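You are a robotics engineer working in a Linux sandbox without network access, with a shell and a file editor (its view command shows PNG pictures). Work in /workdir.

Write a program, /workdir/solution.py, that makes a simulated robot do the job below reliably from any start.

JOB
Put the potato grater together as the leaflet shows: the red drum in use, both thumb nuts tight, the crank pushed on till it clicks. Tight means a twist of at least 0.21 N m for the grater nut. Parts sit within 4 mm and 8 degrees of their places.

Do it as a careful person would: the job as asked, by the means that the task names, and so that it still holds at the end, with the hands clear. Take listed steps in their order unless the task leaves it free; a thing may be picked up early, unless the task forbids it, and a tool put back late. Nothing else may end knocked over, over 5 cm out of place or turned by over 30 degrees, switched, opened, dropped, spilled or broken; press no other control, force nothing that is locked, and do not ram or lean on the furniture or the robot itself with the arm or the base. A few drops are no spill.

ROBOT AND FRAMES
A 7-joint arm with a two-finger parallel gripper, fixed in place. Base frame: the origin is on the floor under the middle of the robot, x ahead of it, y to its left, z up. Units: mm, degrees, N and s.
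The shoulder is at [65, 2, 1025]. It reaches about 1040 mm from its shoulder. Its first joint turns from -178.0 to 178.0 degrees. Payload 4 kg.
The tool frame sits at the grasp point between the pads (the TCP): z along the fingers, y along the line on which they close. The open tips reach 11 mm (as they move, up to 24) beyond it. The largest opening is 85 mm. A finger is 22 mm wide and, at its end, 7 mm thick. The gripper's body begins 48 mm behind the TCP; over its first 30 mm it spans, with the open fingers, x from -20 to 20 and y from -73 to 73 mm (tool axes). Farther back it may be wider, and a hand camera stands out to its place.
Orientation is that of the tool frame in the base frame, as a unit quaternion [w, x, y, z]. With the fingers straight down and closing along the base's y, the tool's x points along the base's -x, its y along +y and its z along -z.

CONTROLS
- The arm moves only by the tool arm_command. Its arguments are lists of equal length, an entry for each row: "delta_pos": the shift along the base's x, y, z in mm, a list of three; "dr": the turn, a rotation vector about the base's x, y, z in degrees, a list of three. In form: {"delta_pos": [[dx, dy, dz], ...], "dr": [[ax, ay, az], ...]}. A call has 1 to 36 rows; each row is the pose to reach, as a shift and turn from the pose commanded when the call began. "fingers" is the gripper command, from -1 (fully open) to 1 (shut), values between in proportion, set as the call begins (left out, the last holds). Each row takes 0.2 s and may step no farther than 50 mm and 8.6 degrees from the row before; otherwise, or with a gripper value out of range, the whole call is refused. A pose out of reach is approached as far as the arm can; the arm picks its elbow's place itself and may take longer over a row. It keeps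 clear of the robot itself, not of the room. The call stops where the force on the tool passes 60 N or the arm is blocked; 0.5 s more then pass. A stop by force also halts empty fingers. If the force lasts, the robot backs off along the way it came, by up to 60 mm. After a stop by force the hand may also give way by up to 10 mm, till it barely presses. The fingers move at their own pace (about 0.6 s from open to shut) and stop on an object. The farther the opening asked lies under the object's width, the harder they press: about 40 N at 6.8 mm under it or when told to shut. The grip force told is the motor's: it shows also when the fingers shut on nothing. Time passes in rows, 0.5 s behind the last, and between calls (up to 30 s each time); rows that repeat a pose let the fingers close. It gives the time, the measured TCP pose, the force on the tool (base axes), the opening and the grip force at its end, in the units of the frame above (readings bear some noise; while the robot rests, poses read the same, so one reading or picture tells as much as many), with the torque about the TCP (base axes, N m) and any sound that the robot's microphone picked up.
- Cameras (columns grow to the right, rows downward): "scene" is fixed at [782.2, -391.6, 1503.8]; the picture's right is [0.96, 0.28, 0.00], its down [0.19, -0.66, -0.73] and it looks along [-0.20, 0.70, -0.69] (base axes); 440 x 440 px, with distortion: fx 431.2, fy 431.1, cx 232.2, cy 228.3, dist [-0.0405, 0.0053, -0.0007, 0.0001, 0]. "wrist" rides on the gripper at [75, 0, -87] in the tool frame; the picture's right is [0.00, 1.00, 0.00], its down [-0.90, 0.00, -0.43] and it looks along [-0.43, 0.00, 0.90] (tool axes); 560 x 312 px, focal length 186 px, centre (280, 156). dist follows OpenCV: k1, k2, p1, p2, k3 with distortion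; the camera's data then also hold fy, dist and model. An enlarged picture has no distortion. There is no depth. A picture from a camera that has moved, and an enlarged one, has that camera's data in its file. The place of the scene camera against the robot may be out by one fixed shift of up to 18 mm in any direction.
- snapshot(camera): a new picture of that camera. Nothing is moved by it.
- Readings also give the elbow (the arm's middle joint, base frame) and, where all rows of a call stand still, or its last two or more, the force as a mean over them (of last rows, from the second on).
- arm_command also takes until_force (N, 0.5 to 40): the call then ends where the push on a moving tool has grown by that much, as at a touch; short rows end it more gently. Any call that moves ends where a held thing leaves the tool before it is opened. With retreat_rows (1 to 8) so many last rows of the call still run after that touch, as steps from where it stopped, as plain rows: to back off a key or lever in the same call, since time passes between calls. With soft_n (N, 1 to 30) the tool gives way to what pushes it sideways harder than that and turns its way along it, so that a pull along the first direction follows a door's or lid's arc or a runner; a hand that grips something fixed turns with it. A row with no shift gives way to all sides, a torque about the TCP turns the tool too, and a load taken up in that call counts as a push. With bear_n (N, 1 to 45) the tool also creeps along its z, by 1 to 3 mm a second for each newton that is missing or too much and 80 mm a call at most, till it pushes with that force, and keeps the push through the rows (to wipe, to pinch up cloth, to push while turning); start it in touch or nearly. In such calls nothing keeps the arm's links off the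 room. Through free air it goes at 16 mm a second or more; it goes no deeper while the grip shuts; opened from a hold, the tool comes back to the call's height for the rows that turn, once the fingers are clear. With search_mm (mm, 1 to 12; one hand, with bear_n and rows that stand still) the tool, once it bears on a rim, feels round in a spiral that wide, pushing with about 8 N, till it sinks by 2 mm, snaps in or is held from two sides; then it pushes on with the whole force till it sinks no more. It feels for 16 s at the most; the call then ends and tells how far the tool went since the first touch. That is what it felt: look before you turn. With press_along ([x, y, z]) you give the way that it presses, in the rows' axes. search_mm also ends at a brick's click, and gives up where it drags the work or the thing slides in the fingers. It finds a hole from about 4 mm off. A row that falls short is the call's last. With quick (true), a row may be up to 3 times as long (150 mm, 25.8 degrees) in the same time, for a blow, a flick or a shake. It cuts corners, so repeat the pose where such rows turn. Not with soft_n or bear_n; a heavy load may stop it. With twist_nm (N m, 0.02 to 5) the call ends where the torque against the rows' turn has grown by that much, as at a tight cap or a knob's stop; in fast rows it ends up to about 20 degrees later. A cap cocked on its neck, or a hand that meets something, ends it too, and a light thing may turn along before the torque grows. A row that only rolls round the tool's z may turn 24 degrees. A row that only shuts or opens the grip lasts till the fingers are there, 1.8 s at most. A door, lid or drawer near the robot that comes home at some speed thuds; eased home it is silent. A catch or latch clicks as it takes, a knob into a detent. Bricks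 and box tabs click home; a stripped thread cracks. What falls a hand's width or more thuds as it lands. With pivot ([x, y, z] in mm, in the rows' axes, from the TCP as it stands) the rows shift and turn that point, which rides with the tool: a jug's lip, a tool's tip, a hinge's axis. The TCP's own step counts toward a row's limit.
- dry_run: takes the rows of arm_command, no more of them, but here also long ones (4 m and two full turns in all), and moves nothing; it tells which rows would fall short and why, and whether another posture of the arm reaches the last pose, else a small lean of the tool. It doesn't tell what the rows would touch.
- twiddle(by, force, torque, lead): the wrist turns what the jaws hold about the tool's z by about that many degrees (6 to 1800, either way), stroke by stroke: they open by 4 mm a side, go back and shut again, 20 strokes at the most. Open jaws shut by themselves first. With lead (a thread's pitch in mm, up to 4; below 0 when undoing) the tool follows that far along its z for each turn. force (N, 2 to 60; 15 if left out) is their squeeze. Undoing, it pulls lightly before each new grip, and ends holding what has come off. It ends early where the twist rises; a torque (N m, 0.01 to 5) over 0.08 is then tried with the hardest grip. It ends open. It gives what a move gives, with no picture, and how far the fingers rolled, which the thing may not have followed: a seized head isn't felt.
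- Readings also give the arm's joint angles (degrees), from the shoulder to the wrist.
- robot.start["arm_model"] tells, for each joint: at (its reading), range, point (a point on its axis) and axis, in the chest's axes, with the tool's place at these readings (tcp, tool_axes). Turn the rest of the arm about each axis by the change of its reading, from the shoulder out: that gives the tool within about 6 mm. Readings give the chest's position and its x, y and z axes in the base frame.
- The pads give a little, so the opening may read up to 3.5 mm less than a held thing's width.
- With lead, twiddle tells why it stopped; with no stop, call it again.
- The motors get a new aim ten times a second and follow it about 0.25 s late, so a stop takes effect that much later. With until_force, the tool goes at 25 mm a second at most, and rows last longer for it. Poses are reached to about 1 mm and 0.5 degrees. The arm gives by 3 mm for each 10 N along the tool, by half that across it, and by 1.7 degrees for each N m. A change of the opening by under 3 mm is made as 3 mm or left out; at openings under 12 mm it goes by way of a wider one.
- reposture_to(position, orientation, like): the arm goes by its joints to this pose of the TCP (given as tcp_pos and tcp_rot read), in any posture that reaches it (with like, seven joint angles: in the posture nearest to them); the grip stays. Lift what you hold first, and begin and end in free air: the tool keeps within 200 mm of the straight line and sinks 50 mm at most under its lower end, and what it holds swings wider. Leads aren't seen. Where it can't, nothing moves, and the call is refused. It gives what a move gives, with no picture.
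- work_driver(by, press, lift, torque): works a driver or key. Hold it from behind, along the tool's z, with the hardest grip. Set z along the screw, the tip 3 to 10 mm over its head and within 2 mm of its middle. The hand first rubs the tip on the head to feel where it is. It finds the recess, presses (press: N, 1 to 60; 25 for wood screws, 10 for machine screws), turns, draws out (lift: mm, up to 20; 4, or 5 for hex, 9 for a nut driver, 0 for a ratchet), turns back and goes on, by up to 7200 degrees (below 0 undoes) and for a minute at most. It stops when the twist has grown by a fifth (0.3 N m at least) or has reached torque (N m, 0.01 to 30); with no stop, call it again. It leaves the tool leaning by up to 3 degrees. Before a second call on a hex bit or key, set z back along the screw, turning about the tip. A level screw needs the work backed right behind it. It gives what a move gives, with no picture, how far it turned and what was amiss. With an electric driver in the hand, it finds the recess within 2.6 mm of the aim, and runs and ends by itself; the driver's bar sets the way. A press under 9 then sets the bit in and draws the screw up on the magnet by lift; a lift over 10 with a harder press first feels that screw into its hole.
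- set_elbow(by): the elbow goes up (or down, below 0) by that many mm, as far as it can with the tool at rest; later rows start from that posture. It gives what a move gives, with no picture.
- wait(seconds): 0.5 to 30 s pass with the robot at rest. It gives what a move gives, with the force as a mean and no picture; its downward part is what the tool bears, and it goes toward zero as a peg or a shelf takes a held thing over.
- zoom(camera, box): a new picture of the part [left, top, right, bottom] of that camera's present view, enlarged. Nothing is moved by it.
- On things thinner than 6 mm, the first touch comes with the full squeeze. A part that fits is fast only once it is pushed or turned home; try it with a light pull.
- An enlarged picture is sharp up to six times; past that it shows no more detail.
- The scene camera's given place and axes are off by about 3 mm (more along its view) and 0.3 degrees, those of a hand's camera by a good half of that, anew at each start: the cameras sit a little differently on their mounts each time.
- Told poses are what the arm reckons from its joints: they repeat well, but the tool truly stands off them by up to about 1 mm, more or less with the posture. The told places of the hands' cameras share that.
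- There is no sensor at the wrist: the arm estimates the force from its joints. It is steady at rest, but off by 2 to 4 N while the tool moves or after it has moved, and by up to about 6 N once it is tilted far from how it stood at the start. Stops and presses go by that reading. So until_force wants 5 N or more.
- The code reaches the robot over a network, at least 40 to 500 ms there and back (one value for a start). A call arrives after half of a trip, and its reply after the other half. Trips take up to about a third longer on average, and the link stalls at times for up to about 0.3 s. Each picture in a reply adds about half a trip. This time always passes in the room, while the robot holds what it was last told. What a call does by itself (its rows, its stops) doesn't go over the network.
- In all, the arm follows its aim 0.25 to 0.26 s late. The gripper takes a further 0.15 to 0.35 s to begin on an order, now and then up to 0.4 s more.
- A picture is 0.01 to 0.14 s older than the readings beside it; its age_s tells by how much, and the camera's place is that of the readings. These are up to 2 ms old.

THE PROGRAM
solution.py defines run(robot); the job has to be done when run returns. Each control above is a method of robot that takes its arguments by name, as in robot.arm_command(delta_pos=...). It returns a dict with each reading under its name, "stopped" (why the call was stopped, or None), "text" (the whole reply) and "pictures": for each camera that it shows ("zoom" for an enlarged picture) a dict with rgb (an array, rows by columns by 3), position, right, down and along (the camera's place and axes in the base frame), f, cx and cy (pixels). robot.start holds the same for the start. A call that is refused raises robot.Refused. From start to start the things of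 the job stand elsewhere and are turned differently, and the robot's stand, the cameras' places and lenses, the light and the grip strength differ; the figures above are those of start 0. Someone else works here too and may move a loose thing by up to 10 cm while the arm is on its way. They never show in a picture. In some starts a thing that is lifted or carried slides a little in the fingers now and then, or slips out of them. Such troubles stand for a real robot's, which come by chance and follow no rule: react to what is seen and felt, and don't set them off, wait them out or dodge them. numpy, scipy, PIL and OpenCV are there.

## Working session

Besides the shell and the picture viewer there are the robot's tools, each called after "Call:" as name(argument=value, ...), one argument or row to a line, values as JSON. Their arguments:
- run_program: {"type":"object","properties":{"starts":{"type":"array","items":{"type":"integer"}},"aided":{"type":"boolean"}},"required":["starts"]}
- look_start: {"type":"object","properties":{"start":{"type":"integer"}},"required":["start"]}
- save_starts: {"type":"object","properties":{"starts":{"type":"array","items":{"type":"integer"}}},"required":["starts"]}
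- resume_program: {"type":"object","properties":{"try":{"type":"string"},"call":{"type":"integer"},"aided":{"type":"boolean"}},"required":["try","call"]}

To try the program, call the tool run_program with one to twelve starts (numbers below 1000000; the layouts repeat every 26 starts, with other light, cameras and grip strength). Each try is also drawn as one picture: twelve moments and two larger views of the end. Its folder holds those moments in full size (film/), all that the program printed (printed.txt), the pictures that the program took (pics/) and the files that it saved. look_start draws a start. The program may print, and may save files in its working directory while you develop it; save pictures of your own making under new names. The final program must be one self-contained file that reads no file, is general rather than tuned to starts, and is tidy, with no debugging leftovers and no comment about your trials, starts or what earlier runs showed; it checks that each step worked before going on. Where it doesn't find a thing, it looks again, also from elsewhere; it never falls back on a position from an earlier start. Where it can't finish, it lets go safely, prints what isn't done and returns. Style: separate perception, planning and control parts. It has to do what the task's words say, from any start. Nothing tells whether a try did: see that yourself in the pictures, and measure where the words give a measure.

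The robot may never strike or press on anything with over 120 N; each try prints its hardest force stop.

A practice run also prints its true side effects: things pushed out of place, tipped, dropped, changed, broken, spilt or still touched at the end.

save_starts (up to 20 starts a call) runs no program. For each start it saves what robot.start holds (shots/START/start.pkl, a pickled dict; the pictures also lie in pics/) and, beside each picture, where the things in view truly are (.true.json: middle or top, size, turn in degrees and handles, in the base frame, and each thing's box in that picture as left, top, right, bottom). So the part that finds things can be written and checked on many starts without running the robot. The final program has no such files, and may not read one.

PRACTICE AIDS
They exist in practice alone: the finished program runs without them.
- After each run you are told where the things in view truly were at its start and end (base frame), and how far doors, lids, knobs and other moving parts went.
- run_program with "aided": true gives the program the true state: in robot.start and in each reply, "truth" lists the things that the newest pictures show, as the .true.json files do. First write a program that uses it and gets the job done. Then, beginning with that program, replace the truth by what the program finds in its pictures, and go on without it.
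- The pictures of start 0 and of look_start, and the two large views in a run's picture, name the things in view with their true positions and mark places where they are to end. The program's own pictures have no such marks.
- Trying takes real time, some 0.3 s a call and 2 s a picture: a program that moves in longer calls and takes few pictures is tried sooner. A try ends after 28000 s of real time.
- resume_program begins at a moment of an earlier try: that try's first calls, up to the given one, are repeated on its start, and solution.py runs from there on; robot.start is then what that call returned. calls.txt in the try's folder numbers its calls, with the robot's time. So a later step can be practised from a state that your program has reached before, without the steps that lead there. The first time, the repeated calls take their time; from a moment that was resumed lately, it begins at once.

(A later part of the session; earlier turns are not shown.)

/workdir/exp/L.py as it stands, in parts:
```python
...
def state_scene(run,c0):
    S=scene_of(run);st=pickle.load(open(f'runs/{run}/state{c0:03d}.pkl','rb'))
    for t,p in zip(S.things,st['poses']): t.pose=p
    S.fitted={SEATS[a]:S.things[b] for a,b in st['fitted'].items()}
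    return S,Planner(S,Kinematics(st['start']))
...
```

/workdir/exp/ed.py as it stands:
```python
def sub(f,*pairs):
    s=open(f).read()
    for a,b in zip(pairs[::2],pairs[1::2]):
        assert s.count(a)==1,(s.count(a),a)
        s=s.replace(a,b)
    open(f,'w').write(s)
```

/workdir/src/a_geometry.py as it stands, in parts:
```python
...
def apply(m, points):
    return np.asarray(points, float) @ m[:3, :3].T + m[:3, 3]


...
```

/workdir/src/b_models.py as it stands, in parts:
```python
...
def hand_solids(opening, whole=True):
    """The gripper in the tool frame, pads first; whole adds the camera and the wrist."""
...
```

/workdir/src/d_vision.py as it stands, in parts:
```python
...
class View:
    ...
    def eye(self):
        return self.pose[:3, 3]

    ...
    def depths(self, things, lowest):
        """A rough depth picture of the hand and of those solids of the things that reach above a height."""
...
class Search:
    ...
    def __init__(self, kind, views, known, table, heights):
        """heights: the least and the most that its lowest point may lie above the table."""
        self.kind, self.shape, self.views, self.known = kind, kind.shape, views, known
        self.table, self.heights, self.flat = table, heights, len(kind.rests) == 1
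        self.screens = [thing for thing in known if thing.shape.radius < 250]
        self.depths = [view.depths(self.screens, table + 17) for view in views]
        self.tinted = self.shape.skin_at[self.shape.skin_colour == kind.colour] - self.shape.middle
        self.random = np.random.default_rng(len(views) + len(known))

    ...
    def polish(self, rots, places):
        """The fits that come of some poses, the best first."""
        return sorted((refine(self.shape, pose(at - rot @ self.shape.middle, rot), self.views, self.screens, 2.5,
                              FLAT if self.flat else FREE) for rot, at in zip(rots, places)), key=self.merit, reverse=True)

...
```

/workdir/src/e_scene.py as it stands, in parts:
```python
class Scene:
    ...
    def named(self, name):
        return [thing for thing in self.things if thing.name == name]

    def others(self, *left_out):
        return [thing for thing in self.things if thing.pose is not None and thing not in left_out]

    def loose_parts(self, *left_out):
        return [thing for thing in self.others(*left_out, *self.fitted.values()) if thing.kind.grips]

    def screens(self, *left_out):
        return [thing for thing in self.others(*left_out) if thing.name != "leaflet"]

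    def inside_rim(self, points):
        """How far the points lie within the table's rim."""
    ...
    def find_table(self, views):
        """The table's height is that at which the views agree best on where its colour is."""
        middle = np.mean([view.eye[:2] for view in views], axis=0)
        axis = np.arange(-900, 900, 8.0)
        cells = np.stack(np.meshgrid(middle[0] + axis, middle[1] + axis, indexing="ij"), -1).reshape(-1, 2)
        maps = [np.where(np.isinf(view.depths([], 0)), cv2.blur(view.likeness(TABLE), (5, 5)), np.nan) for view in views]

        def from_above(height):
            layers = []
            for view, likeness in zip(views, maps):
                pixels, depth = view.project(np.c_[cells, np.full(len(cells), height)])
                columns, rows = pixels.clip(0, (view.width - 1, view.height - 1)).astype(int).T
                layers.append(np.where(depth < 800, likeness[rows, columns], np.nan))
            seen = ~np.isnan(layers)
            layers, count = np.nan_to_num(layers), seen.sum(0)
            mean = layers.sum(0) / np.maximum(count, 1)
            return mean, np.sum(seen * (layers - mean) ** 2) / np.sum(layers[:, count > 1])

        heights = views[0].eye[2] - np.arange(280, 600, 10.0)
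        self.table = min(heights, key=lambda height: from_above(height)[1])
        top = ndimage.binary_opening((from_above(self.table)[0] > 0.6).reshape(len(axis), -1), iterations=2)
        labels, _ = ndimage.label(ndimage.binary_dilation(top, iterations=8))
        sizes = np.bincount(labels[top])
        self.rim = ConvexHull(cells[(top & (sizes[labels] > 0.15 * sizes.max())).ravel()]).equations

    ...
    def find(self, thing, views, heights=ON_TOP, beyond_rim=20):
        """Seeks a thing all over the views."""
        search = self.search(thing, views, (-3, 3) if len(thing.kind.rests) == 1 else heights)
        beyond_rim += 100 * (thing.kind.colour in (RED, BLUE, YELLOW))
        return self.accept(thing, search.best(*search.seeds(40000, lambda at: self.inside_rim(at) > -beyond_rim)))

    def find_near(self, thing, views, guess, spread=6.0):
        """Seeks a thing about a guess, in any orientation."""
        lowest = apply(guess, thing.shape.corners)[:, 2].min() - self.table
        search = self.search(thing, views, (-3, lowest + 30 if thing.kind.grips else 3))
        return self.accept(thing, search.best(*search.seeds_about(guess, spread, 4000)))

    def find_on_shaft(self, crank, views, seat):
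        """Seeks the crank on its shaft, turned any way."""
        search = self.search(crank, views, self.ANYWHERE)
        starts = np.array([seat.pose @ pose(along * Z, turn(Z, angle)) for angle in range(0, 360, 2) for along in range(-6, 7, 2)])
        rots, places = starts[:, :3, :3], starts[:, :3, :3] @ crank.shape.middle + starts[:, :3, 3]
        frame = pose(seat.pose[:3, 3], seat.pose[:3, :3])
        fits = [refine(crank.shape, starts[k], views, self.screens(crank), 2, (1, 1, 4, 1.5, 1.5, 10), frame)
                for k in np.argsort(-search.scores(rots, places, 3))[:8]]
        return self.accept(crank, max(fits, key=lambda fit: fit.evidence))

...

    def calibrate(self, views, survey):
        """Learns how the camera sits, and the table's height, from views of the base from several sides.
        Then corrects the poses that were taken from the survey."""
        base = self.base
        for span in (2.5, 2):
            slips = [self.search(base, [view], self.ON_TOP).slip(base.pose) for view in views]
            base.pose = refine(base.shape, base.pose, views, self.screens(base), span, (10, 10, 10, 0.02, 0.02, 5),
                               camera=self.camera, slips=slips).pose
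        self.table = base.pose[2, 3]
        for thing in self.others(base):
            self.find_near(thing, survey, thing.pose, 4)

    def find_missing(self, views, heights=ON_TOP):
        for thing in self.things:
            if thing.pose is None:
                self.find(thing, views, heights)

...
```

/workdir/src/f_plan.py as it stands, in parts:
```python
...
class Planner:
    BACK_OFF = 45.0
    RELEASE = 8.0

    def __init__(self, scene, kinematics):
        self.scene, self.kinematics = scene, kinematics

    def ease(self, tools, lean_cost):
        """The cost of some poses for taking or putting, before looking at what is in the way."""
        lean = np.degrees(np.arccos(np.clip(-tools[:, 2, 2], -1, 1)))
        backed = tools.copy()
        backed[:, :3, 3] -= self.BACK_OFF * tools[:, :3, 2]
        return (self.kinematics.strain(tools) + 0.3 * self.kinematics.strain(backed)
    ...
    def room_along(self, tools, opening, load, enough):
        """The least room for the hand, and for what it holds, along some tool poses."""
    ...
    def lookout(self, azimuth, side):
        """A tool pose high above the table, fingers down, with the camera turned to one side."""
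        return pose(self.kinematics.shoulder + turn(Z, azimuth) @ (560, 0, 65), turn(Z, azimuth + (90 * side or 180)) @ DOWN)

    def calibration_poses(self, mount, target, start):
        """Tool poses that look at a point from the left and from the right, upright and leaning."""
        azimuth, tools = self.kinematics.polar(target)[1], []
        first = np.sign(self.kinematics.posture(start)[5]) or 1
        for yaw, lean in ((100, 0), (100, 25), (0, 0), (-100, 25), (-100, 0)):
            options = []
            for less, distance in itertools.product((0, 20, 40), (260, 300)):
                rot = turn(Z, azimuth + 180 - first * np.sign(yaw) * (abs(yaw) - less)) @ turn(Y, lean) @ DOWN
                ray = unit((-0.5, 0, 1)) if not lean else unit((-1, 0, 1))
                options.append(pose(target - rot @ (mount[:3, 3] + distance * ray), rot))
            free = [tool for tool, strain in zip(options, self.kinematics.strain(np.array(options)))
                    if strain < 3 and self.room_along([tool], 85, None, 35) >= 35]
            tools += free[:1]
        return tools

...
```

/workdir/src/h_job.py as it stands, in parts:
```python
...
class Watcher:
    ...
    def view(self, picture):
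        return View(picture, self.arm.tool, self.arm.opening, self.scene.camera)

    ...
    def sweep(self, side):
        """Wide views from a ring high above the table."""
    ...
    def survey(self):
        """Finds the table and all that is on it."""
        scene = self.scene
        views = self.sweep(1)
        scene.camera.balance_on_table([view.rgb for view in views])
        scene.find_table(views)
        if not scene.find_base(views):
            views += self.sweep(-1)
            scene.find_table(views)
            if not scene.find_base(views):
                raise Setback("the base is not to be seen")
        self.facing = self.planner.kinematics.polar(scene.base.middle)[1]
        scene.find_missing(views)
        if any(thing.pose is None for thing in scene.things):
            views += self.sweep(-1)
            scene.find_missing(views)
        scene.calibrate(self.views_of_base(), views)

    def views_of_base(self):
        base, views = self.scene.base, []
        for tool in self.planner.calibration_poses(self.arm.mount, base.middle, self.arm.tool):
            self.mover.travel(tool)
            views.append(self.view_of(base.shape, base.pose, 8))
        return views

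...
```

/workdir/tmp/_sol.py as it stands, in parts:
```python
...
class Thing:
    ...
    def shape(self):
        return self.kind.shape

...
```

```bash
cd /workdir; cat > /tmp/e6.py <<'E'
import sys,re; sys.path.insert(0,'exp')
from ed import sub
sub('src/d_vision.py',
'''        self.screens = [thing for thing in known if thing.shape.radius < 250]
        self.depths = [view.depths(self.screens, table + 17) for view in views]
''','''        self.depths = [view.depths([thing for thing in known if thing.name != "leaflet"], table + 17) for view in views]
''',"self.views, self.screens, 2.5,","self.views, self.known, 2.5,")
sub('src/e_scene.py',
'''    def screens(self, *left_out):
        return [thing for thing in self.others(*left_out) if thing.name != "leaflet"]

''','',
'''        """The table's height is that at which the views agree best on where its colour is."""''',
'''        """Finds the table's rim; its height, if not yet known, is that at which the views agree best on its colour."""''',
'''        heights = views[0].eye[2] - np.arange(280, 600, 10.0)
        self.table = min(heights, key=lambda height: from_above(height)[1])
''','''        if self.base.pose is None:
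            self.table = min(views[0].eye[2] - np.arange(280, 600, 10.0), key=lambda height: from_above(height)[1])
''',
'''    def calibrate(self, views, survey):
        """Learns how the camera sits, and the table's height, from views of the base from several sides.
        Then corrects the poses that were taken from the survey."""''','''    def calibrate(self, views):
        """Learns how the camera sits, and the table's height, from views of the base from several sides."""''',
'''        for thing in self.others(base):
            self.find_near(thing, survey, thing.pose, 4)
''','')
for f in ('src/e_scene.py','src/f_plan.py','src/h_job.py'):
    s=open(f).read().replace('.screens(','.others(');open(f,'w').write(s)
sub('src/h_job.py',
'''        scene.find_missing(views)
        if any(thing.pose is None for thing in scene.things):
            views += self.sweep(-1)
            scene.find_missing(views)
        scene.calibrate(self.views_of_base(), views)
''','''        leaflet = scene.named("leaflet")[0]
        scene.find(leaflet, views)
        scene.calibrate(self.views_of_base())
        views += self.sweep(-1)
        scene.find_table(views)
        scene.find(leaflet, views)
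        scene.find_missing(views)
        scene.find_missing(views)
''')
sub('src/f_plan.py',
'''itertools.product((0, 20, 40), (260, 300)):''','''itertools.product((0, 20, 40), (260, 290, 320, 350)):''',
'''                    if strain < 3 and self.room_along([tool], 85, None, 35) >= 35]''',
'''                    if strain < 3 and self.room_along([tool], 85, None, 35) >= 35
                    and apply(tool, hand_solids(85).vertices)[:, 2].min() > self.scene.table + self.TALLEST + 25]''',
'''    RELEASE = 8.0
''','''    RELEASE = 8.0
    TALLEST = 150.0
''')
E
python3 /tmp/e6.py; cat > exp/p1.py <<'E'
exec(open('/workdir/exp/L.py').read())
for n in (0,1,2,3,4,6,7,8,9,10,11,12):
    run=f'014_start{n}';f=sorted(glob.glob(f'runs/{run}/state*.pkl'))[0];S,P=state_scene(run,int(f[-7:-4]));m=pickle.load(open(f,'rb'))['mount']
    T=P.calibration_poses(m,S.base.middle,P.lookout(0,1));print(n,[round(t[2,3]) for t in T])
E
python3 exp/p1.py; python3 build.py dev/hooks.py
```

```text
0 [953, 942, 953, 942, 953]
1 [953, 941, 953, 941, 953]
2 [953, 942, 953, 942, 953]
3 [953, 941, 953, 941, 953]
4 [954, 942, 954, 942, 954]
6 [953, 941, 953, 941, 953]
7 [953, 941, 953, 941, 953]
8 [952, 941, 952, 941, 952]
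9 [953, 941, 953, 941, 953]
10 [954, 942, 954, 942, 954]
11 [954, 942, 954, 942, 954]
12 [954, 942, 954, 942, 954]
```

Call:
run_program(
  starts=[0,2,4,5,6,7,8,9,11,12],
  aided=true,
)

```text
start 0: the program ran to its end; ended at 344 s after 238 calls; force stops 0; side effects: none; picture: runs/016_start0/film.png
truly, at the start (base frame, mm): grater base middle [550.0, 334.0, 807.0], turned 133.0 degrees; side plate middle [252.0, 435.0, 794.0], turned -44.0 degrees; bearing block middle [645.0, -62.0, 749.0], turned -32.0 degrees; fine drum middle [309.0, 578.0, 818.0], turned -134.0 degrees; side plate middle [295.0, 393.0, 794.0], turned -44.0 degrees; bearing block middle [872.0, 113.0, 762.0], turned -81.0 degrees; medium drum middle [402.0, 483.0, 818.0], turned -90.0 degrees; catch dish middle [217.0, 514.0, 765.0], turned 36.0 degrees; coarse drum middle [631.0, 76.0, 778.0], turned -145.0 degrees; feed chute middle [820.0, 209.0, 774.0], turned 35.0 degrees; potato pusher middle [508.0, 531.0, 783.0], turned -35.0 degrees; drum brush middle [349.0, 521.0, 810.0], turned -44.0 degrees; grater nut middle [727.0, 51.0, 759.0], turned -36.0 degrees; grater nut middle [945.0, 129.0, 759.0], turned 123.0 degrees; grater crank middle [714.0, 135.0, 761.0], turned 35.0 degrees
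truly, at the end (base frame, mm): grater base middle [550.0, 334.0, 807.0], turned 133.0 degrees; side plate middle [555.0, 329.0, 799.0], turned 133.0 degrees; bearing block middle [645.0, -62.0, 749.0], turned -32.0 degrees; fine drum middle [309.0, 578.0, 818.0], turned -134.0 degrees; side plate middle [459.0, 354.0, 782.0], turned -127.0 degrees; bearing block middle [872.0, 113.0, 762.0], turned -81.0 degrees; medium drum middle [402.0, 483.0, 818.0], turned -90.0 degrees; catch dish middle [217.0, 514.0, 765.0], turned 36.0 degrees; coarse drum middle [631.0, 76.0, 778.0], turned -145.0 degrees; feed chute middle [820.0, 209.0, 774.0], turned 35.0 degrees; potato pusher middle [508.0, 531.0, 783.0], turned -35.0 degrees; drum brush middle [349.0, 521.0, 810.0], turned -44.0 degrees; grater nut middle [727.0, 51.0, 759.0], turned -36.0 degrees; grater nut middle [945.0, 129.0, 759.0], turned 123.0 degrees; grater crank middle [714.0, 135.0, 761.0], turned 35.0 degrees; socket board middle [307.0, 535.0, 757.0], turned -44.0 degrees
Stopped, as there is no way to take the plate. Not fitted: plate, dish, red drum, block, block, chute, nut, nut, crank, pusher, brush, blue drum, yellow drum.

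start 2: the program ran to its end; ended at 1401 s after 624 calls; force stops 0; side effects: none; picture: runs/016_start2/film.png
truly, at the start (base frame, mm): grater base middle [339.0, -142.0, 807.0], turned 60.0 degrees; side plate middle [309.0, 107.0, 794.0], turned -81.0 degrees; bearing block middle [228.0, -570.0, 749.0], turned 136.0 degrees; fine drum middle [470.0, 154.0, 779.0], turned 127.0 degrees; side plate middle [319.0, 48.0, 794.0], turned -81.0 degrees; bearing block middle [439.0, -569.0, 762.0], turned -120.0 degrees; medium drum middle [542.0, 105.0, 820.0], turned -81.0 degrees; catch dish middle [268.0, 180.0, 765.0], turned 27.0 degrees; coarse drum middle [286.0, -418.0, 778.0], turned 179.0 degrees; feed chute middle [518.0, -421.0, 774.0], turned -1.0 degrees; potato pusher middle [402.0, 177.0, 788.0], turned 96.0 degrees; drum brush middle [442.0, 116.0, 811.0], turned -80.0 degrees; grater nut middle [385.0, -480.0, 759.0], turned 168.0 degrees; grater nut middle [559.0, -558.0, 759.0], turned -102.0 degrees; grater crank middle [388.0, -419.0, 761.0], turned -1.0 degrees; potato grater leaflet middle [721.0, -170.0, 873.0], turned -90.0 degrees
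truly, at the end (base frame, mm): grater base middle [339.0, -142.0, 807.0], turned 60.0 degrees; side plate middle [335.0, -147.0, 798.0], turned 60.0 degrees; fine drum middle [349.0, -225.0, 824.0], turned 26.0 degrees; side plate middle [382.0, -66.0, 798.0], turned -120.0 degrees; bearing block middle [335.0, -148.0, 843.0], turned 60.0 degrees; medium drum middle [262.0, -176.0, 824.0], turned 110.0 degrees; catch dish middle [359.0, -108.0, 769.0], turned -121.0 degrees; coarse drum middle [362.0, -100.0, 825.0], turned -30.0 degrees; feed chute middle [360.0, -106.0, 881.0], turned 60.0 degrees; potato pusher middle [360.0, -107.0, 897.0], turned 61.0 degrees; drum brush middle [294.0, -222.0, 815.0], turned -60.0 degrees; grater nut middle [416.0, -140.0, 871.0], turned -142.0 degrees; grater nut middle [302.0, -74.0, 871.0], turned -168.0 degrees; parts board middle [412.0, -450.0, 747.0], turned -91.0 degrees
The grater is put together.

start 4: the program ran to its end; ended at 1420 s after 715 calls; force stops 0; side effects: none; picture: runs/016_start4/film.png
truly, at the start (base frame, mm): grater base middle [460.0, -193.0, 807.0], turned 73.0 degrees; side plate middle [342.0, 61.0, 794.0], turned -90.0 degrees; bearing block middle [550.0, -643.0, 752.0], turned 122.0 degrees; fine drum middle [533.0, 306.0, 767.0], turned -161.0 degrees; side plate middle [343.0, 1.0, 794.0], turned -90.0 degrees; bearing block middle [475.0, -540.0, 762.0], turned -85.0 degrees; medium drum middle [449.0, -9.0, 818.0], turned -98.0 degrees; catch dish middle [329.0, 160.0, 765.0], turned -137.0 degrees; coarse drum middle [340.0, -482.0, 778.0], turned -179.0 degrees; feed chute middle [572.0, -479.0, 774.0], turned 1.0 degrees; potato pusher middle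 [466.0, 157.0, 788.0], turned -90.0 degrees; drum brush middle [472.0, 53.0, 810.0], turned -90.0 degrees; grater nut middle [412.0, -615.0, 759.0], turned 160.0 degrees; grater nut middle [627.0, -607.0, 759.0], turned 116.0 degrees; grater crank middle [443.0, -480.0, 761.0], turned 1.0 degrees; socket board middle [452.0, 92.0, 757.0], turned -90.0 degrees
truly, at the end (base frame, mm): grater base middle [460.0, -192.0, 807.0], turned 73.0 degrees; side plate middle [458.0, -199.0, 798.0], turned 73.0 degrees; fine drum middle [488.0, -272.0, 824.0], turned -110.0 degrees; bearing block middle [458.0, -199.0, 843.0], turned 73.0 degrees; medium drum middle [392.0, -243.0, 824.0], turned -66.0 degrees; catch dish middle [472.0, -154.0, 769.0], turned -107.0 degrees; coarse drum middle [474.0, -147.0, 825.0], turned -17.0 degrees; feed chute middle [472.0, -154.0, 881.0], turned 74.0 degrees; potato pusher middle [472.0, -155.0, 897.0], turned -107.0 degrees; drum brush middle [434.0, -280.0, 815.0], turned 91.0 degrees; grater nut middle [535.0, -173.0, 871.0], turned -125.0 degrees; grater nut middle [408.0, -135.0, 871.0], turned 3.0 degrees; potato grater leaflet middle [761.0, -134.0, 873.0], turned -85.0 degrees; parts board middle [468.0, -510.0, 747.0], turned -89.0 degrees
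The grater is put together.

start 5: the program ran to its end; ended at 1321 s after 622 calls; force stops 0; side effects: none; picture: runs/016_start5/film.png
truly, at the start (base frame, mm): grater base middle [447.0, 284.0, 807.0], turned -22.0 degrees; side plate middle [188.0, 420.0, 794.0], turned -50.0 degrees; bearing block middle [623.0, -67.0, 762.0], turned -49.0 degrees; fine drum middle [342.0, 564.0, 818.0], turned 34.0 degrees; side plate middle [226.0, 374.0, 794.0], turned -50.0 degrees; bearing block middle [677.0, 51.0, 762.0], turned 132.0 degrees; medium drum middle [301.0, 418.0, 818.0], turned -103.0 degrees; catch dish middle [135.0, 500.0, 765.0], turned -50.0 degrees; coarse drum middle [537.0, 15.0, 778.0], turned -139.0 degrees; feed chute middle [713.0, 166.0, 774.0], turned 41.0 degrees; potato pusher middle [246.0, 553.0, 788.0], turned 25.0 degrees; drum brush middle [294.0, 495.0, 810.0], turned -50.0 degrees; grater nut middle [733.0, -6.0, 759.0], turned -65.0 degrees; grater nut middle [847.0, 118.0, 751.0], turned -21.0 degrees; grater crank middle [615.0, 82.0, 761.0], turned 41.0 degrees; parts board middle [653.0, 74.0, 747.0], turned -49.0 degrees
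truly, at the end (base frame, mm): grater base middle [447.0, 284.0, 807.0], turned -22.0 degrees; side plate middle [440.0, 286.0, 798.0], turned 158.0 degrees; fine drum middle [365.0, 263.0, 824.0], turned 109.0 degrees; side plate middle [527.0, 251.0, 798.0], turned 158.0 degrees; bearing block middle [439.0, 286.0, 843.0], turned 158.0 degrees; medium drum middle [402.0, 355.0, 824.0], turned -88.0 degrees; catch dish middle [485.0, 269.0, 769.0], turned 158.0 degrees; coarse drum middle [492.0, 266.0, 825.0], turned -112.0 degrees; feed chute middle [484.0, 270.0, 881.0], turned 158.0 degrees; potato pusher middle [484.0, 270.0, 897.0], turned -22.0 degrees; drum brush middle [361.0, 318.0, 815.0], turned -50.0 degrees; grater nut middle [459.0, 208.0, 871.0], turned 75.0 degrees; grater nut middle [508.0, 330.0, 871.0], turned -30.0 degrees; socket board middle [253.0, 513.0, 757.0], turned -50.0 degrees
The grater is put together.

start 6: the program ran to its end; ended at 511 s after 334 calls; force stops 0; side effects: none; picture: runs/016_start6/film.png
truly, at the start (base frame, mm): grater base middle [513.0, 202.0, 807.0], turned 126.0 degrees; side plate middle [241.0, 326.0, 794.0], turned -52.0 degrees; bearing block middle [643.0, -158.0, 762.0], turned -102.0 degrees; fine drum middle [413.0, 276.0, 789.0], turned -135.0 degrees; side plate middle [278.0, 279.0, 794.0], turned -52.0 degrees; bearing block middle [702.0, -133.0, 762.0], turned 161.0 degrees; medium drum middle [383.0, 412.0, 811.0], turned 163.0 degrees; catch dish middle [170.0, 376.0, 765.0], turned 102.0 degrees; coarse drum middle [602.0, -60.0, 778.0], turned -138.0 degrees; feed chute middle [773.0, 96.0, 774.0], turned 42.0 degrees; potato pusher middle [351.0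, 496.0, 788.0], turned 168.0 degrees; drum brush middle [344.0, 397.0, 813.0], turned -54.0 degrees; grater nut middle [714.0, -78.0, 759.0], turned -167.0 degrees; grater nut middle [900.0, 38.0, 759.0], turned 34.0 degrees; grater crank middle [677.0, 10.0, 761.0], turned 42.0 degrees; parts board middle [716.0, 3.0, 747.0], turned -48.0 degrees
truly, at the end (base frame, mm): grater base middle [513.0, 202.0, 807.0], turned 126.0 degrees; side plate middle [517.0, 196.0, 799.0], turned 126.0 degrees; bearing block middle [643.0, -158.0, 762.0], turned -102.0 degrees; fine drum middle [413.0, 276.0, 789.0], turned -135.0 degrees; side plate middle [278.0, 279.0, 794.0], turned -52.0 degrees; bearing block middle [702.0, -133.0, 762.0], turned 161.0 degrees; medium drum middle [383.0, 412.0, 811.0], turned 163.0 degrees; catch dish middle [170.0, 376.0, 765.0], turned 102.0 degrees; coarse drum middle [602.0, -60.0, 778.0], turned -138.0 degrees; feed chute middle [773.0, 96.0, 774.0], turned 42.0 degrees; potato pusher middle [351.0, 496.0, 788.0], turned 168.0 degrees; drum brush middle [344.0, 398.0, 813.0], turned -55.0 degrees; grater nut middle [714.0, -78.0, 759.0], turned -167.0 degrees; grater nut middle [900.0, 38.0, 759.0], turned 34.0 degrees; grater crank middle [677.0, 10.0, 761.0], turned 42.0 degrees; socket board middle [309.0, 418.0, 757.0], turned -52.0 degrees
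Stopped, as there is no way to take the plate. Not fitted: plate, dish, red drum, block, block, chute, nut, nut, crank, pusher, brush, blue drum, yellow drum.

start 7: the program ran to its end; ended at 916 s after 495 calls; force stops 0; side effects: none; picture: runs/016_start7/film.png
truly, at the start (base frame, mm): grater base middle [523.0, 283.0, 807.0], turned -27.0 degrees; side plate middle [250.0, 394.0, 794.0], turned -37.0 degrees; bearing block middle [687.0, -149.0, 752.0], turned 87.0 degrees; fine drum middle [332.0, 621.0, 820.0], turned -37.0 degrees; side plate middle [299.0, 358.0, 794.0], turned -37.0 degrees; bearing block middle [720.0, -28.0, 762.0], turned 96.0 degrees; medium drum middle [412.0, 466.0, 818.0], turned 82.0 degrees; catch dish middle [171.0, 407.0, 765.0], turned 165.0 degrees; coarse drum middle [607.0, -1.0, 778.0], turned -135.0 degrees; feed chute middle [771.0, 163.0, 774.0], turned 45.0 degrees; potato pusher middle [249.0, 551.0, 788.0], turned -37.0 degrees; drum brush middle [336.0, 493.0, 810.0], turned -37.0 degrees; grater nut middle [826.0, 49.0, 759.0], turned -51.0 degrees; grater nut middle [894.0, 52.0, 749.0], turned -19.0 degrees; grater crank middle [679.0, 72.0, 761.0], turned 45.0 degrees; socket board middle [292.0, 500.0, 757.0], turned -37.0 degrees
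truly, at the end (base frame, mm): grater base middle [523.0, 283.0, 807.0], turned -27.0 degrees; side plate middle [517.0, 286.0, 798.0], turned 153.0 degrees; bearing block middle [601.0, 243.0, 843.0], turned 153.0 degrees; fine drum middle [332.0, 621.0, 820.0], turned -37.0 degrees; side plate middle [601.0, 244.0, 798.0], turned 153.0 degrees; bearing block middle [516.0, 286.0, 843.0], turned -26.0 degrees; medium drum middle [412.0, 466.0, 818.0], turned 82.0 degrees; catch dish middle [559.0, 264.0, 769.0], turned -27.0 degrees; coarse drum middle [568.0, 261.0, 825.0], turned -117.0 degrees; feed chute middle [559.0, 265.0, 881.0], turned 153.0 degrees; potato pusher middle [249.0, 551.0, 788.0], turned -37.0 degrees; drum brush middle [336.0, 493.0, 810.0], turned -37.0 degrees; grater nut middle [529.0, 206.0, 871.0], turned -140.0 degrees; grater nut middle [894.0, 52.0, 749.0], turned -19.0 degrees; grater crank middle [679.0, 72.0, 761.0], turned 45.0 degrees; parts board middle [718.0, 67.0, 747.0], turned -45.0 degrees
Stopped, as there is no way to take the nut. Not fitted: nut, crank, pusher, brush, blue drum, yellow drum.

start 8: the program ran to its end; ended at 915 s after 539 calls; force stops 0; side effects: none; picture: runs/016_start8/film.png
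truly, at the start (base frame, mm): grater base middle [529.0, 313.0, 807.0], turned -81.0 degrees; side plate middle [215.0, 389.0, 794.0], turned -50.0 degrees; bearing block middle [735.0, -119.0, 752.0], turned 50.0 degrees; fine drum middle [229.0, 643.0, 771.0], turned -118.0 degrees; side plate middle [253.0, 343.0, 794.0], turned -50.0 degrees; bearing block middle [733.0, 46.0, 762.0], turned 37.0 degrees; medium drum middle [368.0, 516.0, 818.0], turned 137.0 degrees; catch dish middle [150.0, 435.0, 765.0], turned 167.0 degrees; coarse drum middle [601.0, -4.0, 778.0], turned -132.0 degrees; feed chute middle [754.0, 190.0, 774.0], turned -127.0 degrees; potato pusher middle [249.0, 542.0, 788.0], turned -50.0 degrees; drum brush middle [320.0, 465.0, 810.0], turned -50.0 degrees; grater nut middle [822.0, 65.0, 759.0], turned -132.0 degrees; grater nut middle [870.0, 118.0, 759.0], turned -42.0 degrees; grater crank middle [669.0, 73.0, 761.0], turned 48.0 degrees; parts board middle [708.0, 70.0, 747.0], turned -42.0 degrees
truly, at the end (base frame, mm): grater base middle [529.0, 313.0, 807.0], turned -81.0 degrees; side plate middle [528.0, 319.0, 799.0], turned -81.0 degrees; bearing block middle [735.0, -119.0, 752.0], turned 50.0 degrees; fine drum middle [229.0, 644.0, 771.0], turned -118.0 degrees; side plate middle [543.0, 227.0, 798.0], turned -81.0 degrees; bearing block middle [529.0, 318.0, 844.0], turned -81.0 degrees; medium drum middle [368.0, 516.0, 818.0], turned 137.0 degrees; catch dish middle [536.0, 274.0, 769.0], turned 99.0 degrees; coarse drum middle [538.0, 260.0, 825.0], turned -171.0 degrees; feed chute middle [754.0, 190.0, 774.0], turned -127.0 degrees; potato pusher middle [249.0, 542.0, 788.0], turned -50.0 degrees; drum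 brush middle [320.0, 465.0, 810.0], turned -50.0 degrees; grater nut middle [822.0, 65.0, 759.0], turned -132.0 degrees; grater nut middle [871.0, 118.0, 759.0], turned -42.0 degrees; grater crank middle [669.0, 73.0, 761.0], turned 48.0 degrees; parts board middle [708.0, 70.0, 747.0], turned -42.0 degrees
Stopped, as there is no way to take the block. Not fitted: block, chute, nut, nut, crank, pusher, brush, blue drum, yellow drum.

start 9: the program ran to its end; ended at 1499 s after 649 calls; force stops 0; side effects: none; picture: runs/016_start9/film.png
truly, at the start (base frame, mm): grater base middle [441.0, -82.0, 807.0], turned -81.0 degrees; side plate middle [295.0, 160.0, 794.0], turned -90.0 degrees; bearing block middle [547.0, -545.0, 757.0], turned -157.0 degrees; fine drum middle [573.0, 366.0, 767.0], turned -20.0 degrees; side plate middle [295.0, 100.0, 794.0], turned -90.0 degrees; bearing block middle [409.0, -521.0, 762.0], turned 38.0 degrees; medium drum middle [525.0, 120.0, 820.0], turned -90.0 degrees; catch dish middle [295.0, 249.0, 765.0], turned 158.0 degrees; coarse drum middle [279.0, -380.0, 778.0], turned -180.0 degrees; feed chute middle [510.0, -380.0, 774.0], turned 0.0 degrees; potato pusher middle [414.0, 210.0, 788.0], turned 162.0 degrees; drum brush middle [425.0, 150.0, 810.0], turned -90.0 degrees; grater nut middle [489.0, -493.0, 759.0], turned 56.0 degrees; grater nut middle [488.0, -541.0, 751.0], turned -8.0 degrees; grater crank middle [381.0, -379.0, 761.0], turned 0.0 degrees; parts board middle [405.0, -410.0, 747.0], turned -90.0 degrees
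truly, at the end (base frame, mm): grater base middle [441.0, -82.0, 807.0], turned -81.0 degrees; side plate middle [440.0, -75.0, 798.0], turned 99.0 degrees; bearing block middle [455.0, -169.0, 843.0], turned -81.0 degrees; fine drum middle [381.0, -22.0, 824.0], turned 130.0 degrees; side plate middle [454.0, -168.0, 798.0], turned 99.0 degrees; bearing block middle [439.0, -74.0, 843.0], turned -81.0 degrees; medium drum middle [480.0, -6.0, 824.0], turned -75.0 degrees; catch dish middle [447.0, -122.0, 769.0], turned 99.0 degrees; coarse drum middle [449.0, -131.0, 825.0], turned -171.0 degrees; feed chute middle [447.0, -121.0, 881.0], turned 99.0 degrees; potato pusher middle [447.0, -121.0, 897.0], turned 99.0 degrees; drum brush middle [426.0, 9.0, 815.0], turned -90.0 degrees; grater nut middle [382.0, -132.0, 871.0], turned -31.0 degrees; grater nut middle [512.0, -111.0, 871.0], turned 157.0 degrees; grater crank middle [459.0, -214.0, 799.0], turned -171.0 degrees; socket board middle [405.0, 190.0, 757.0], turned -90.0 degrees
The grater is put together.

start 11: the program did not end by itself; ended at 72 s after 74 calls; force stops 0; side effects: none; picture: runs/016_start11/film.png
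truly, at the start (base frame, mm): grater base middle [456.0, -214.0, 807.0], turned -36.0 degrees; side plate middle [354.0, 57.0, 794.0], turned -84.0 degrees; bearing block middle [343.0, -603.0, 762.0], turned 135.0 degrees; fine drum middle [576.0, 150.0, 820.0], turned -86.0 degrees; side plate middle [359.0, -2.0, 794.0], turned -84.0 degrees; bearing block middle [386.0, -649.0, 749.0], turned 83.0 degrees; medium drum middle [552.0, 93.0, 801.0], turned -169.0 degrees; catch dish middle [379.0, 148.0, 765.0], turned -86.0 degrees; coarse drum middle [329.0, -465.0, 778.0], turned 179.0 degrees; feed chute middle [560.0, -469.0, 774.0], turned -1.0 degrees; potato pusher middle [497.0, 142.0, 788.0], turned -67.0 degrees; drum brush middle [484.0, 60.0, 810.0], turned -84.0 degrees; grater nut middle [468.0, -613.0, 759.0], turned -22.0 degrees; grater nut middle [608.0, -630.0, 753.0], turned -175.0 degrees; grater crank middle [431.0, -466.0, 761.0], turned -1.0 degrees; parts board middle [455.0, -497.0, 747.0], turned -91.0 degrees
truly, at the end (base frame, mm): grater base middle [456.0, -214.0, 807.0], turned -36.0 degrees; side plate middle [354.0, 57.0, 794.0], turned -84.0 degrees; bearing block middle [343.0, -603.0, 762.0], turned 135.0 degrees; bearing block middle [386.0, -649.0, 749.0], turned 83.0 degrees; catch dish middle [379.0, 148.0, 765.0], turned -86.0 degrees; coarse drum middle [329.0, -465.0, 778.0], turned 179.0 degrees; feed chute middle [560.0, -469.0, 774.0], turned -1.0 degrees; grater nut middle [468.0, -613.0, 759.0], turned -22.0 degrees; grater nut middle [608.0, -630.0, 753.0], turned -175.0 degrees; grater crank middle [431.0, -466.0, 761.0], turned -1.0 degrees

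start 12: the program ran to its end; ended at 498 s after 338 calls; force stops 0; side effects: none; picture: runs/016_start12/film.png
truly, at the start (base frame, mm): grater base middle [515.0, 180.0, 807.0], turned -158.0 degrees; side plate middle [218.0, 312.0, 794.0], turned -50.0 degrees; bearing block middle [645.0, -195.0, 749.0], turned 57.0 degrees; fine drum middle [201.0, 490.0, 777.0], turned 74.0 degrees; side plate middle [257.0, 266.0, 794.0], turned -50.0 degrees; bearing block middle [774.0, -148.0, 749.0], turned 10.0 degrees; medium drum middle [341.0, 474.0, 778.0], turned 59.0 degrees; catch dish middle [184.0, 402.0, 765.0], turned -156.0 degrees; coarse drum middle [609.0, -67.0, 778.0], turned -133.0 degrees; feed chute middle [766.0, 103.0, 774.0], turned 47.0 degrees; potato pusher middle [348.0, 305.0, 788.0], turned 25.0 degrees; drum brush middle [324.0, 388.0, 810.0], turned -50.0 degrees; grater nut middle [845.0, -16.0, 759.0], turned 147.0 degrees; grater nut middle [877.0, 32.0, 759.0], turned 7.0 degrees; grater crank middle [678.0, 9.0, 761.0], turned 47.0 degrees
truly, at the end (base frame, mm): grater base middle [515.0, 180.0, 807.0], turned -158.0 degrees; side plate middle [522.0, 183.0, 798.0], turned -158.0 degrees; bearing block middle [645.0, -195.0, 749.0], turned 57.0 degrees; fine drum middle [201.0, 490.0, 777.0], turned 74.0 degrees; side plate middle [435.0, 147.0, 798.0], turned -158.0 degrees; bearing block middle [774.0, -148.0, 749.0], turned 10.0 degrees; medium drum middle [341.0, 474.0, 778.0], turned 59.0 degrees; catch dish middle [480.0, 164.0, 769.0], turned -157.0 degrees; coarse drum middle [470.0, 161.0, 825.0], turned 113.0 degrees; feed chute middle [766.0, 103.0, 774.0], turned 47.0 degrees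; potato pusher middle [348.0, 305.0, 788.0], turned 25.0 degrees; drum brush middle [324.0, 388.0, 810.0], turned -50.0 degrees; grater nut middle [845.0, -16.0, 759.0], turned 147.0 degrees; grater nut middle [877.0, 32.0, 759.0], turned 7.0 degrees; grater crank middle [678.0, 9.0, 761.0], turned 47.0 degrees; parts board middle [717.0, 6.0, 747.0], turned -43.0 degrees
Stopped, as there is no way to take the block. Not fitted: block, block, chute, nut, nut, crank, pusher, brush, blue drum, yellow drum.
```

```bash
cd /workdir; ls runs/016_start11; tail -c 600 runs/016_start11/printed.txt; tail -n 4 runs/016_start11/log.txt | cut -c1-200; tail -n 3 runs/016_start11/calls.txt; for n in 0 2 4 5 7 8 9 12; do python3 lg.py 016_start$n -s | grep -v -E "PLAN.*lean [0-9]+ [0-9]+\)$|TRUTH ([1-9]|1[0-3]) " | cut -c1-130 | awk '{k=$2 $3 $4 $5 $6; if(k!=p1&&k!=p2&&k!=p3) print; p3=p2; p2=p1; p1=k}'; done
```

```text
calls.txt
film
film.png
log.txt
pics
printed.txt
solution.py
[55 61s]   . arm_com 6  [575.4, -219.0, 1090.4] F [-0.6, 1.5, 0.0] M [-0.28, -0.14, -0.07] w 85.0 q [-22  36   3  48  -1  96  91] 
[60 64s]   . arm_com 6  [467.6, -383.5, 1089.1] F [0.1, 2.0, -0.1] M [-0.27, -0.05, 0.08] w 85.0 q [-40  36   9  48  -6  97  93] 
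[65 67s]   . arm_com 6  [312.7, -499.8, 1089.5] F [0.1, 0.1, 0.3] M [0.04, -0.04, 0.14] w 85.0 q [-58  36  14  48  -8  96  94] 
[70 70s]   . arm_com 6  [126.3, -556.0, 1090.1] F [0.6, -0.4, -0.3] M [0.02, -0.01, 0.13] w 85.0 q [-76  36  18  49 -10  96  96] 
72 71.1 s zoom
73 71.4 s zoom
74 71.7 s zoom
== runs/016_start0/log.txt
125 SETBACK stopped in row 18: the held thing left the tool; the commanded pose is now the measured one
139 PLAN plate None
139 SETBACK there is no way to take the plate
238 real 589 cpu 73

== runs/016_start2/log.txt
270 PLAN block None
270 PLAN block (spot 1.5 open 24.2 w 24.2 tcp [32.1 -0.1 31.3]) lean False 32)
334 PLAN chute (chute 0.0 open 60.1 w 60.1 tcp [0.  0.1 61.2]) lean False 0)
623 TRUTH 14 worst 94.7 baseoff [-0.3 -0.2 0.3] red drum[-2.6 0.9 -0.5]t0 block[-94.7 0.5 -0.5]t0
624 real 1699 cpu 109

== runs/016_start4/log.txt
293 PLAN block (block 5.4 open 24.8 w 24.8 tcp [30.4 0.  44.9]) lean False 39)
515 PLAN crank None
515 INTHEWAY [blue drum]
714 TRUTH 14 worst 3.5 baseoff [0.1 -1.4 0.7] red drum[-3.4 -0.6 -0.5]t0 crank[-2.6 -1.6 -0.5]t0
715 real 1658 cpu 120

== runs/016_start5/log.txt
621 TRUTH 14 worst 2.1 baseoff [-1.1 0.7 1.2] red drum[-2. 0. -0.5]t0 block[-1.7 -1.1 -0.5]t0 crank[-2. -0.1 -0.5]t0
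622 real 1707 cpu 103

== runs/016_start7/log.txt
388 PLAN nut None
388 SETBACK there is no way to take the nut
495 real 1216 cpu 102

== runs/016_start8/log.txt
230 SETBACK the block has slid in the fingers
232 PLAN block (block 1.9 open 24.0 w 24.0 tcp [0.5 0.  46.6]) lean False 28)
238 PLAN block (block 1.6 open 24.0 w 24.0 tcp [-5.2 0.  48. ]) lean False 23)
250 SETBACK the block does not go in
252 PLAN block (spot 0.8 open 24.0 w 24.0 tcp [-5.2 0.  48.1]) lean False 23)
281 SETBACK the block has slid in the fingers
283 PLAN block (block 1.9 open 24.0 w 24.0 tcp [1.6 -0.  54.5]) lean False 29)
430 PLAN block None
430 SETBACK there is no way to take the block
539 real 1229 cpu 118

== runs/016_start9/log.txt
648 TRUTH 14 worst 2.7 baseoff [-0.9 0.8 0.8] crank[-0.3 -2.6 -0.5]t0
649 real 1765 cpu 108

== runs/016_start12/log.txt
221 PLAN block None
221 SETBACK there is no way to take the block
338 real 798 cpu 92
```

```bash
cd /workdir && wc -l src/*.py dev/*.py && ls runs | tail -30
```

```text
   294 src/a_geometry.py
   185 src/b_models.py
   157 src/c_kinds.py
   499 src/d_vision.py
   181 src/e_scene.py
   413 src/f_plan.py
    83 src/g_arm.py
   459 src/h_job.py
   143 dev/hooks.py
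     4 dev/x1.py
    21 dev/x2.py
    27 dev/x3.py
  2466 total
008_start5
009_start5
010_start5
011_start5
012_start5
013_start5
014_start0
014_start1
014_start10
014_start11
014_start12
014_start2
014_start3
014_start4
014_start6
014_start7
014_start8
014_start9
015_start1
015_start3
016_start0
016_start11
016_start12
016_start2
016_start4
016_start5
016_start6
016_start7
016_start8
016_start9
```

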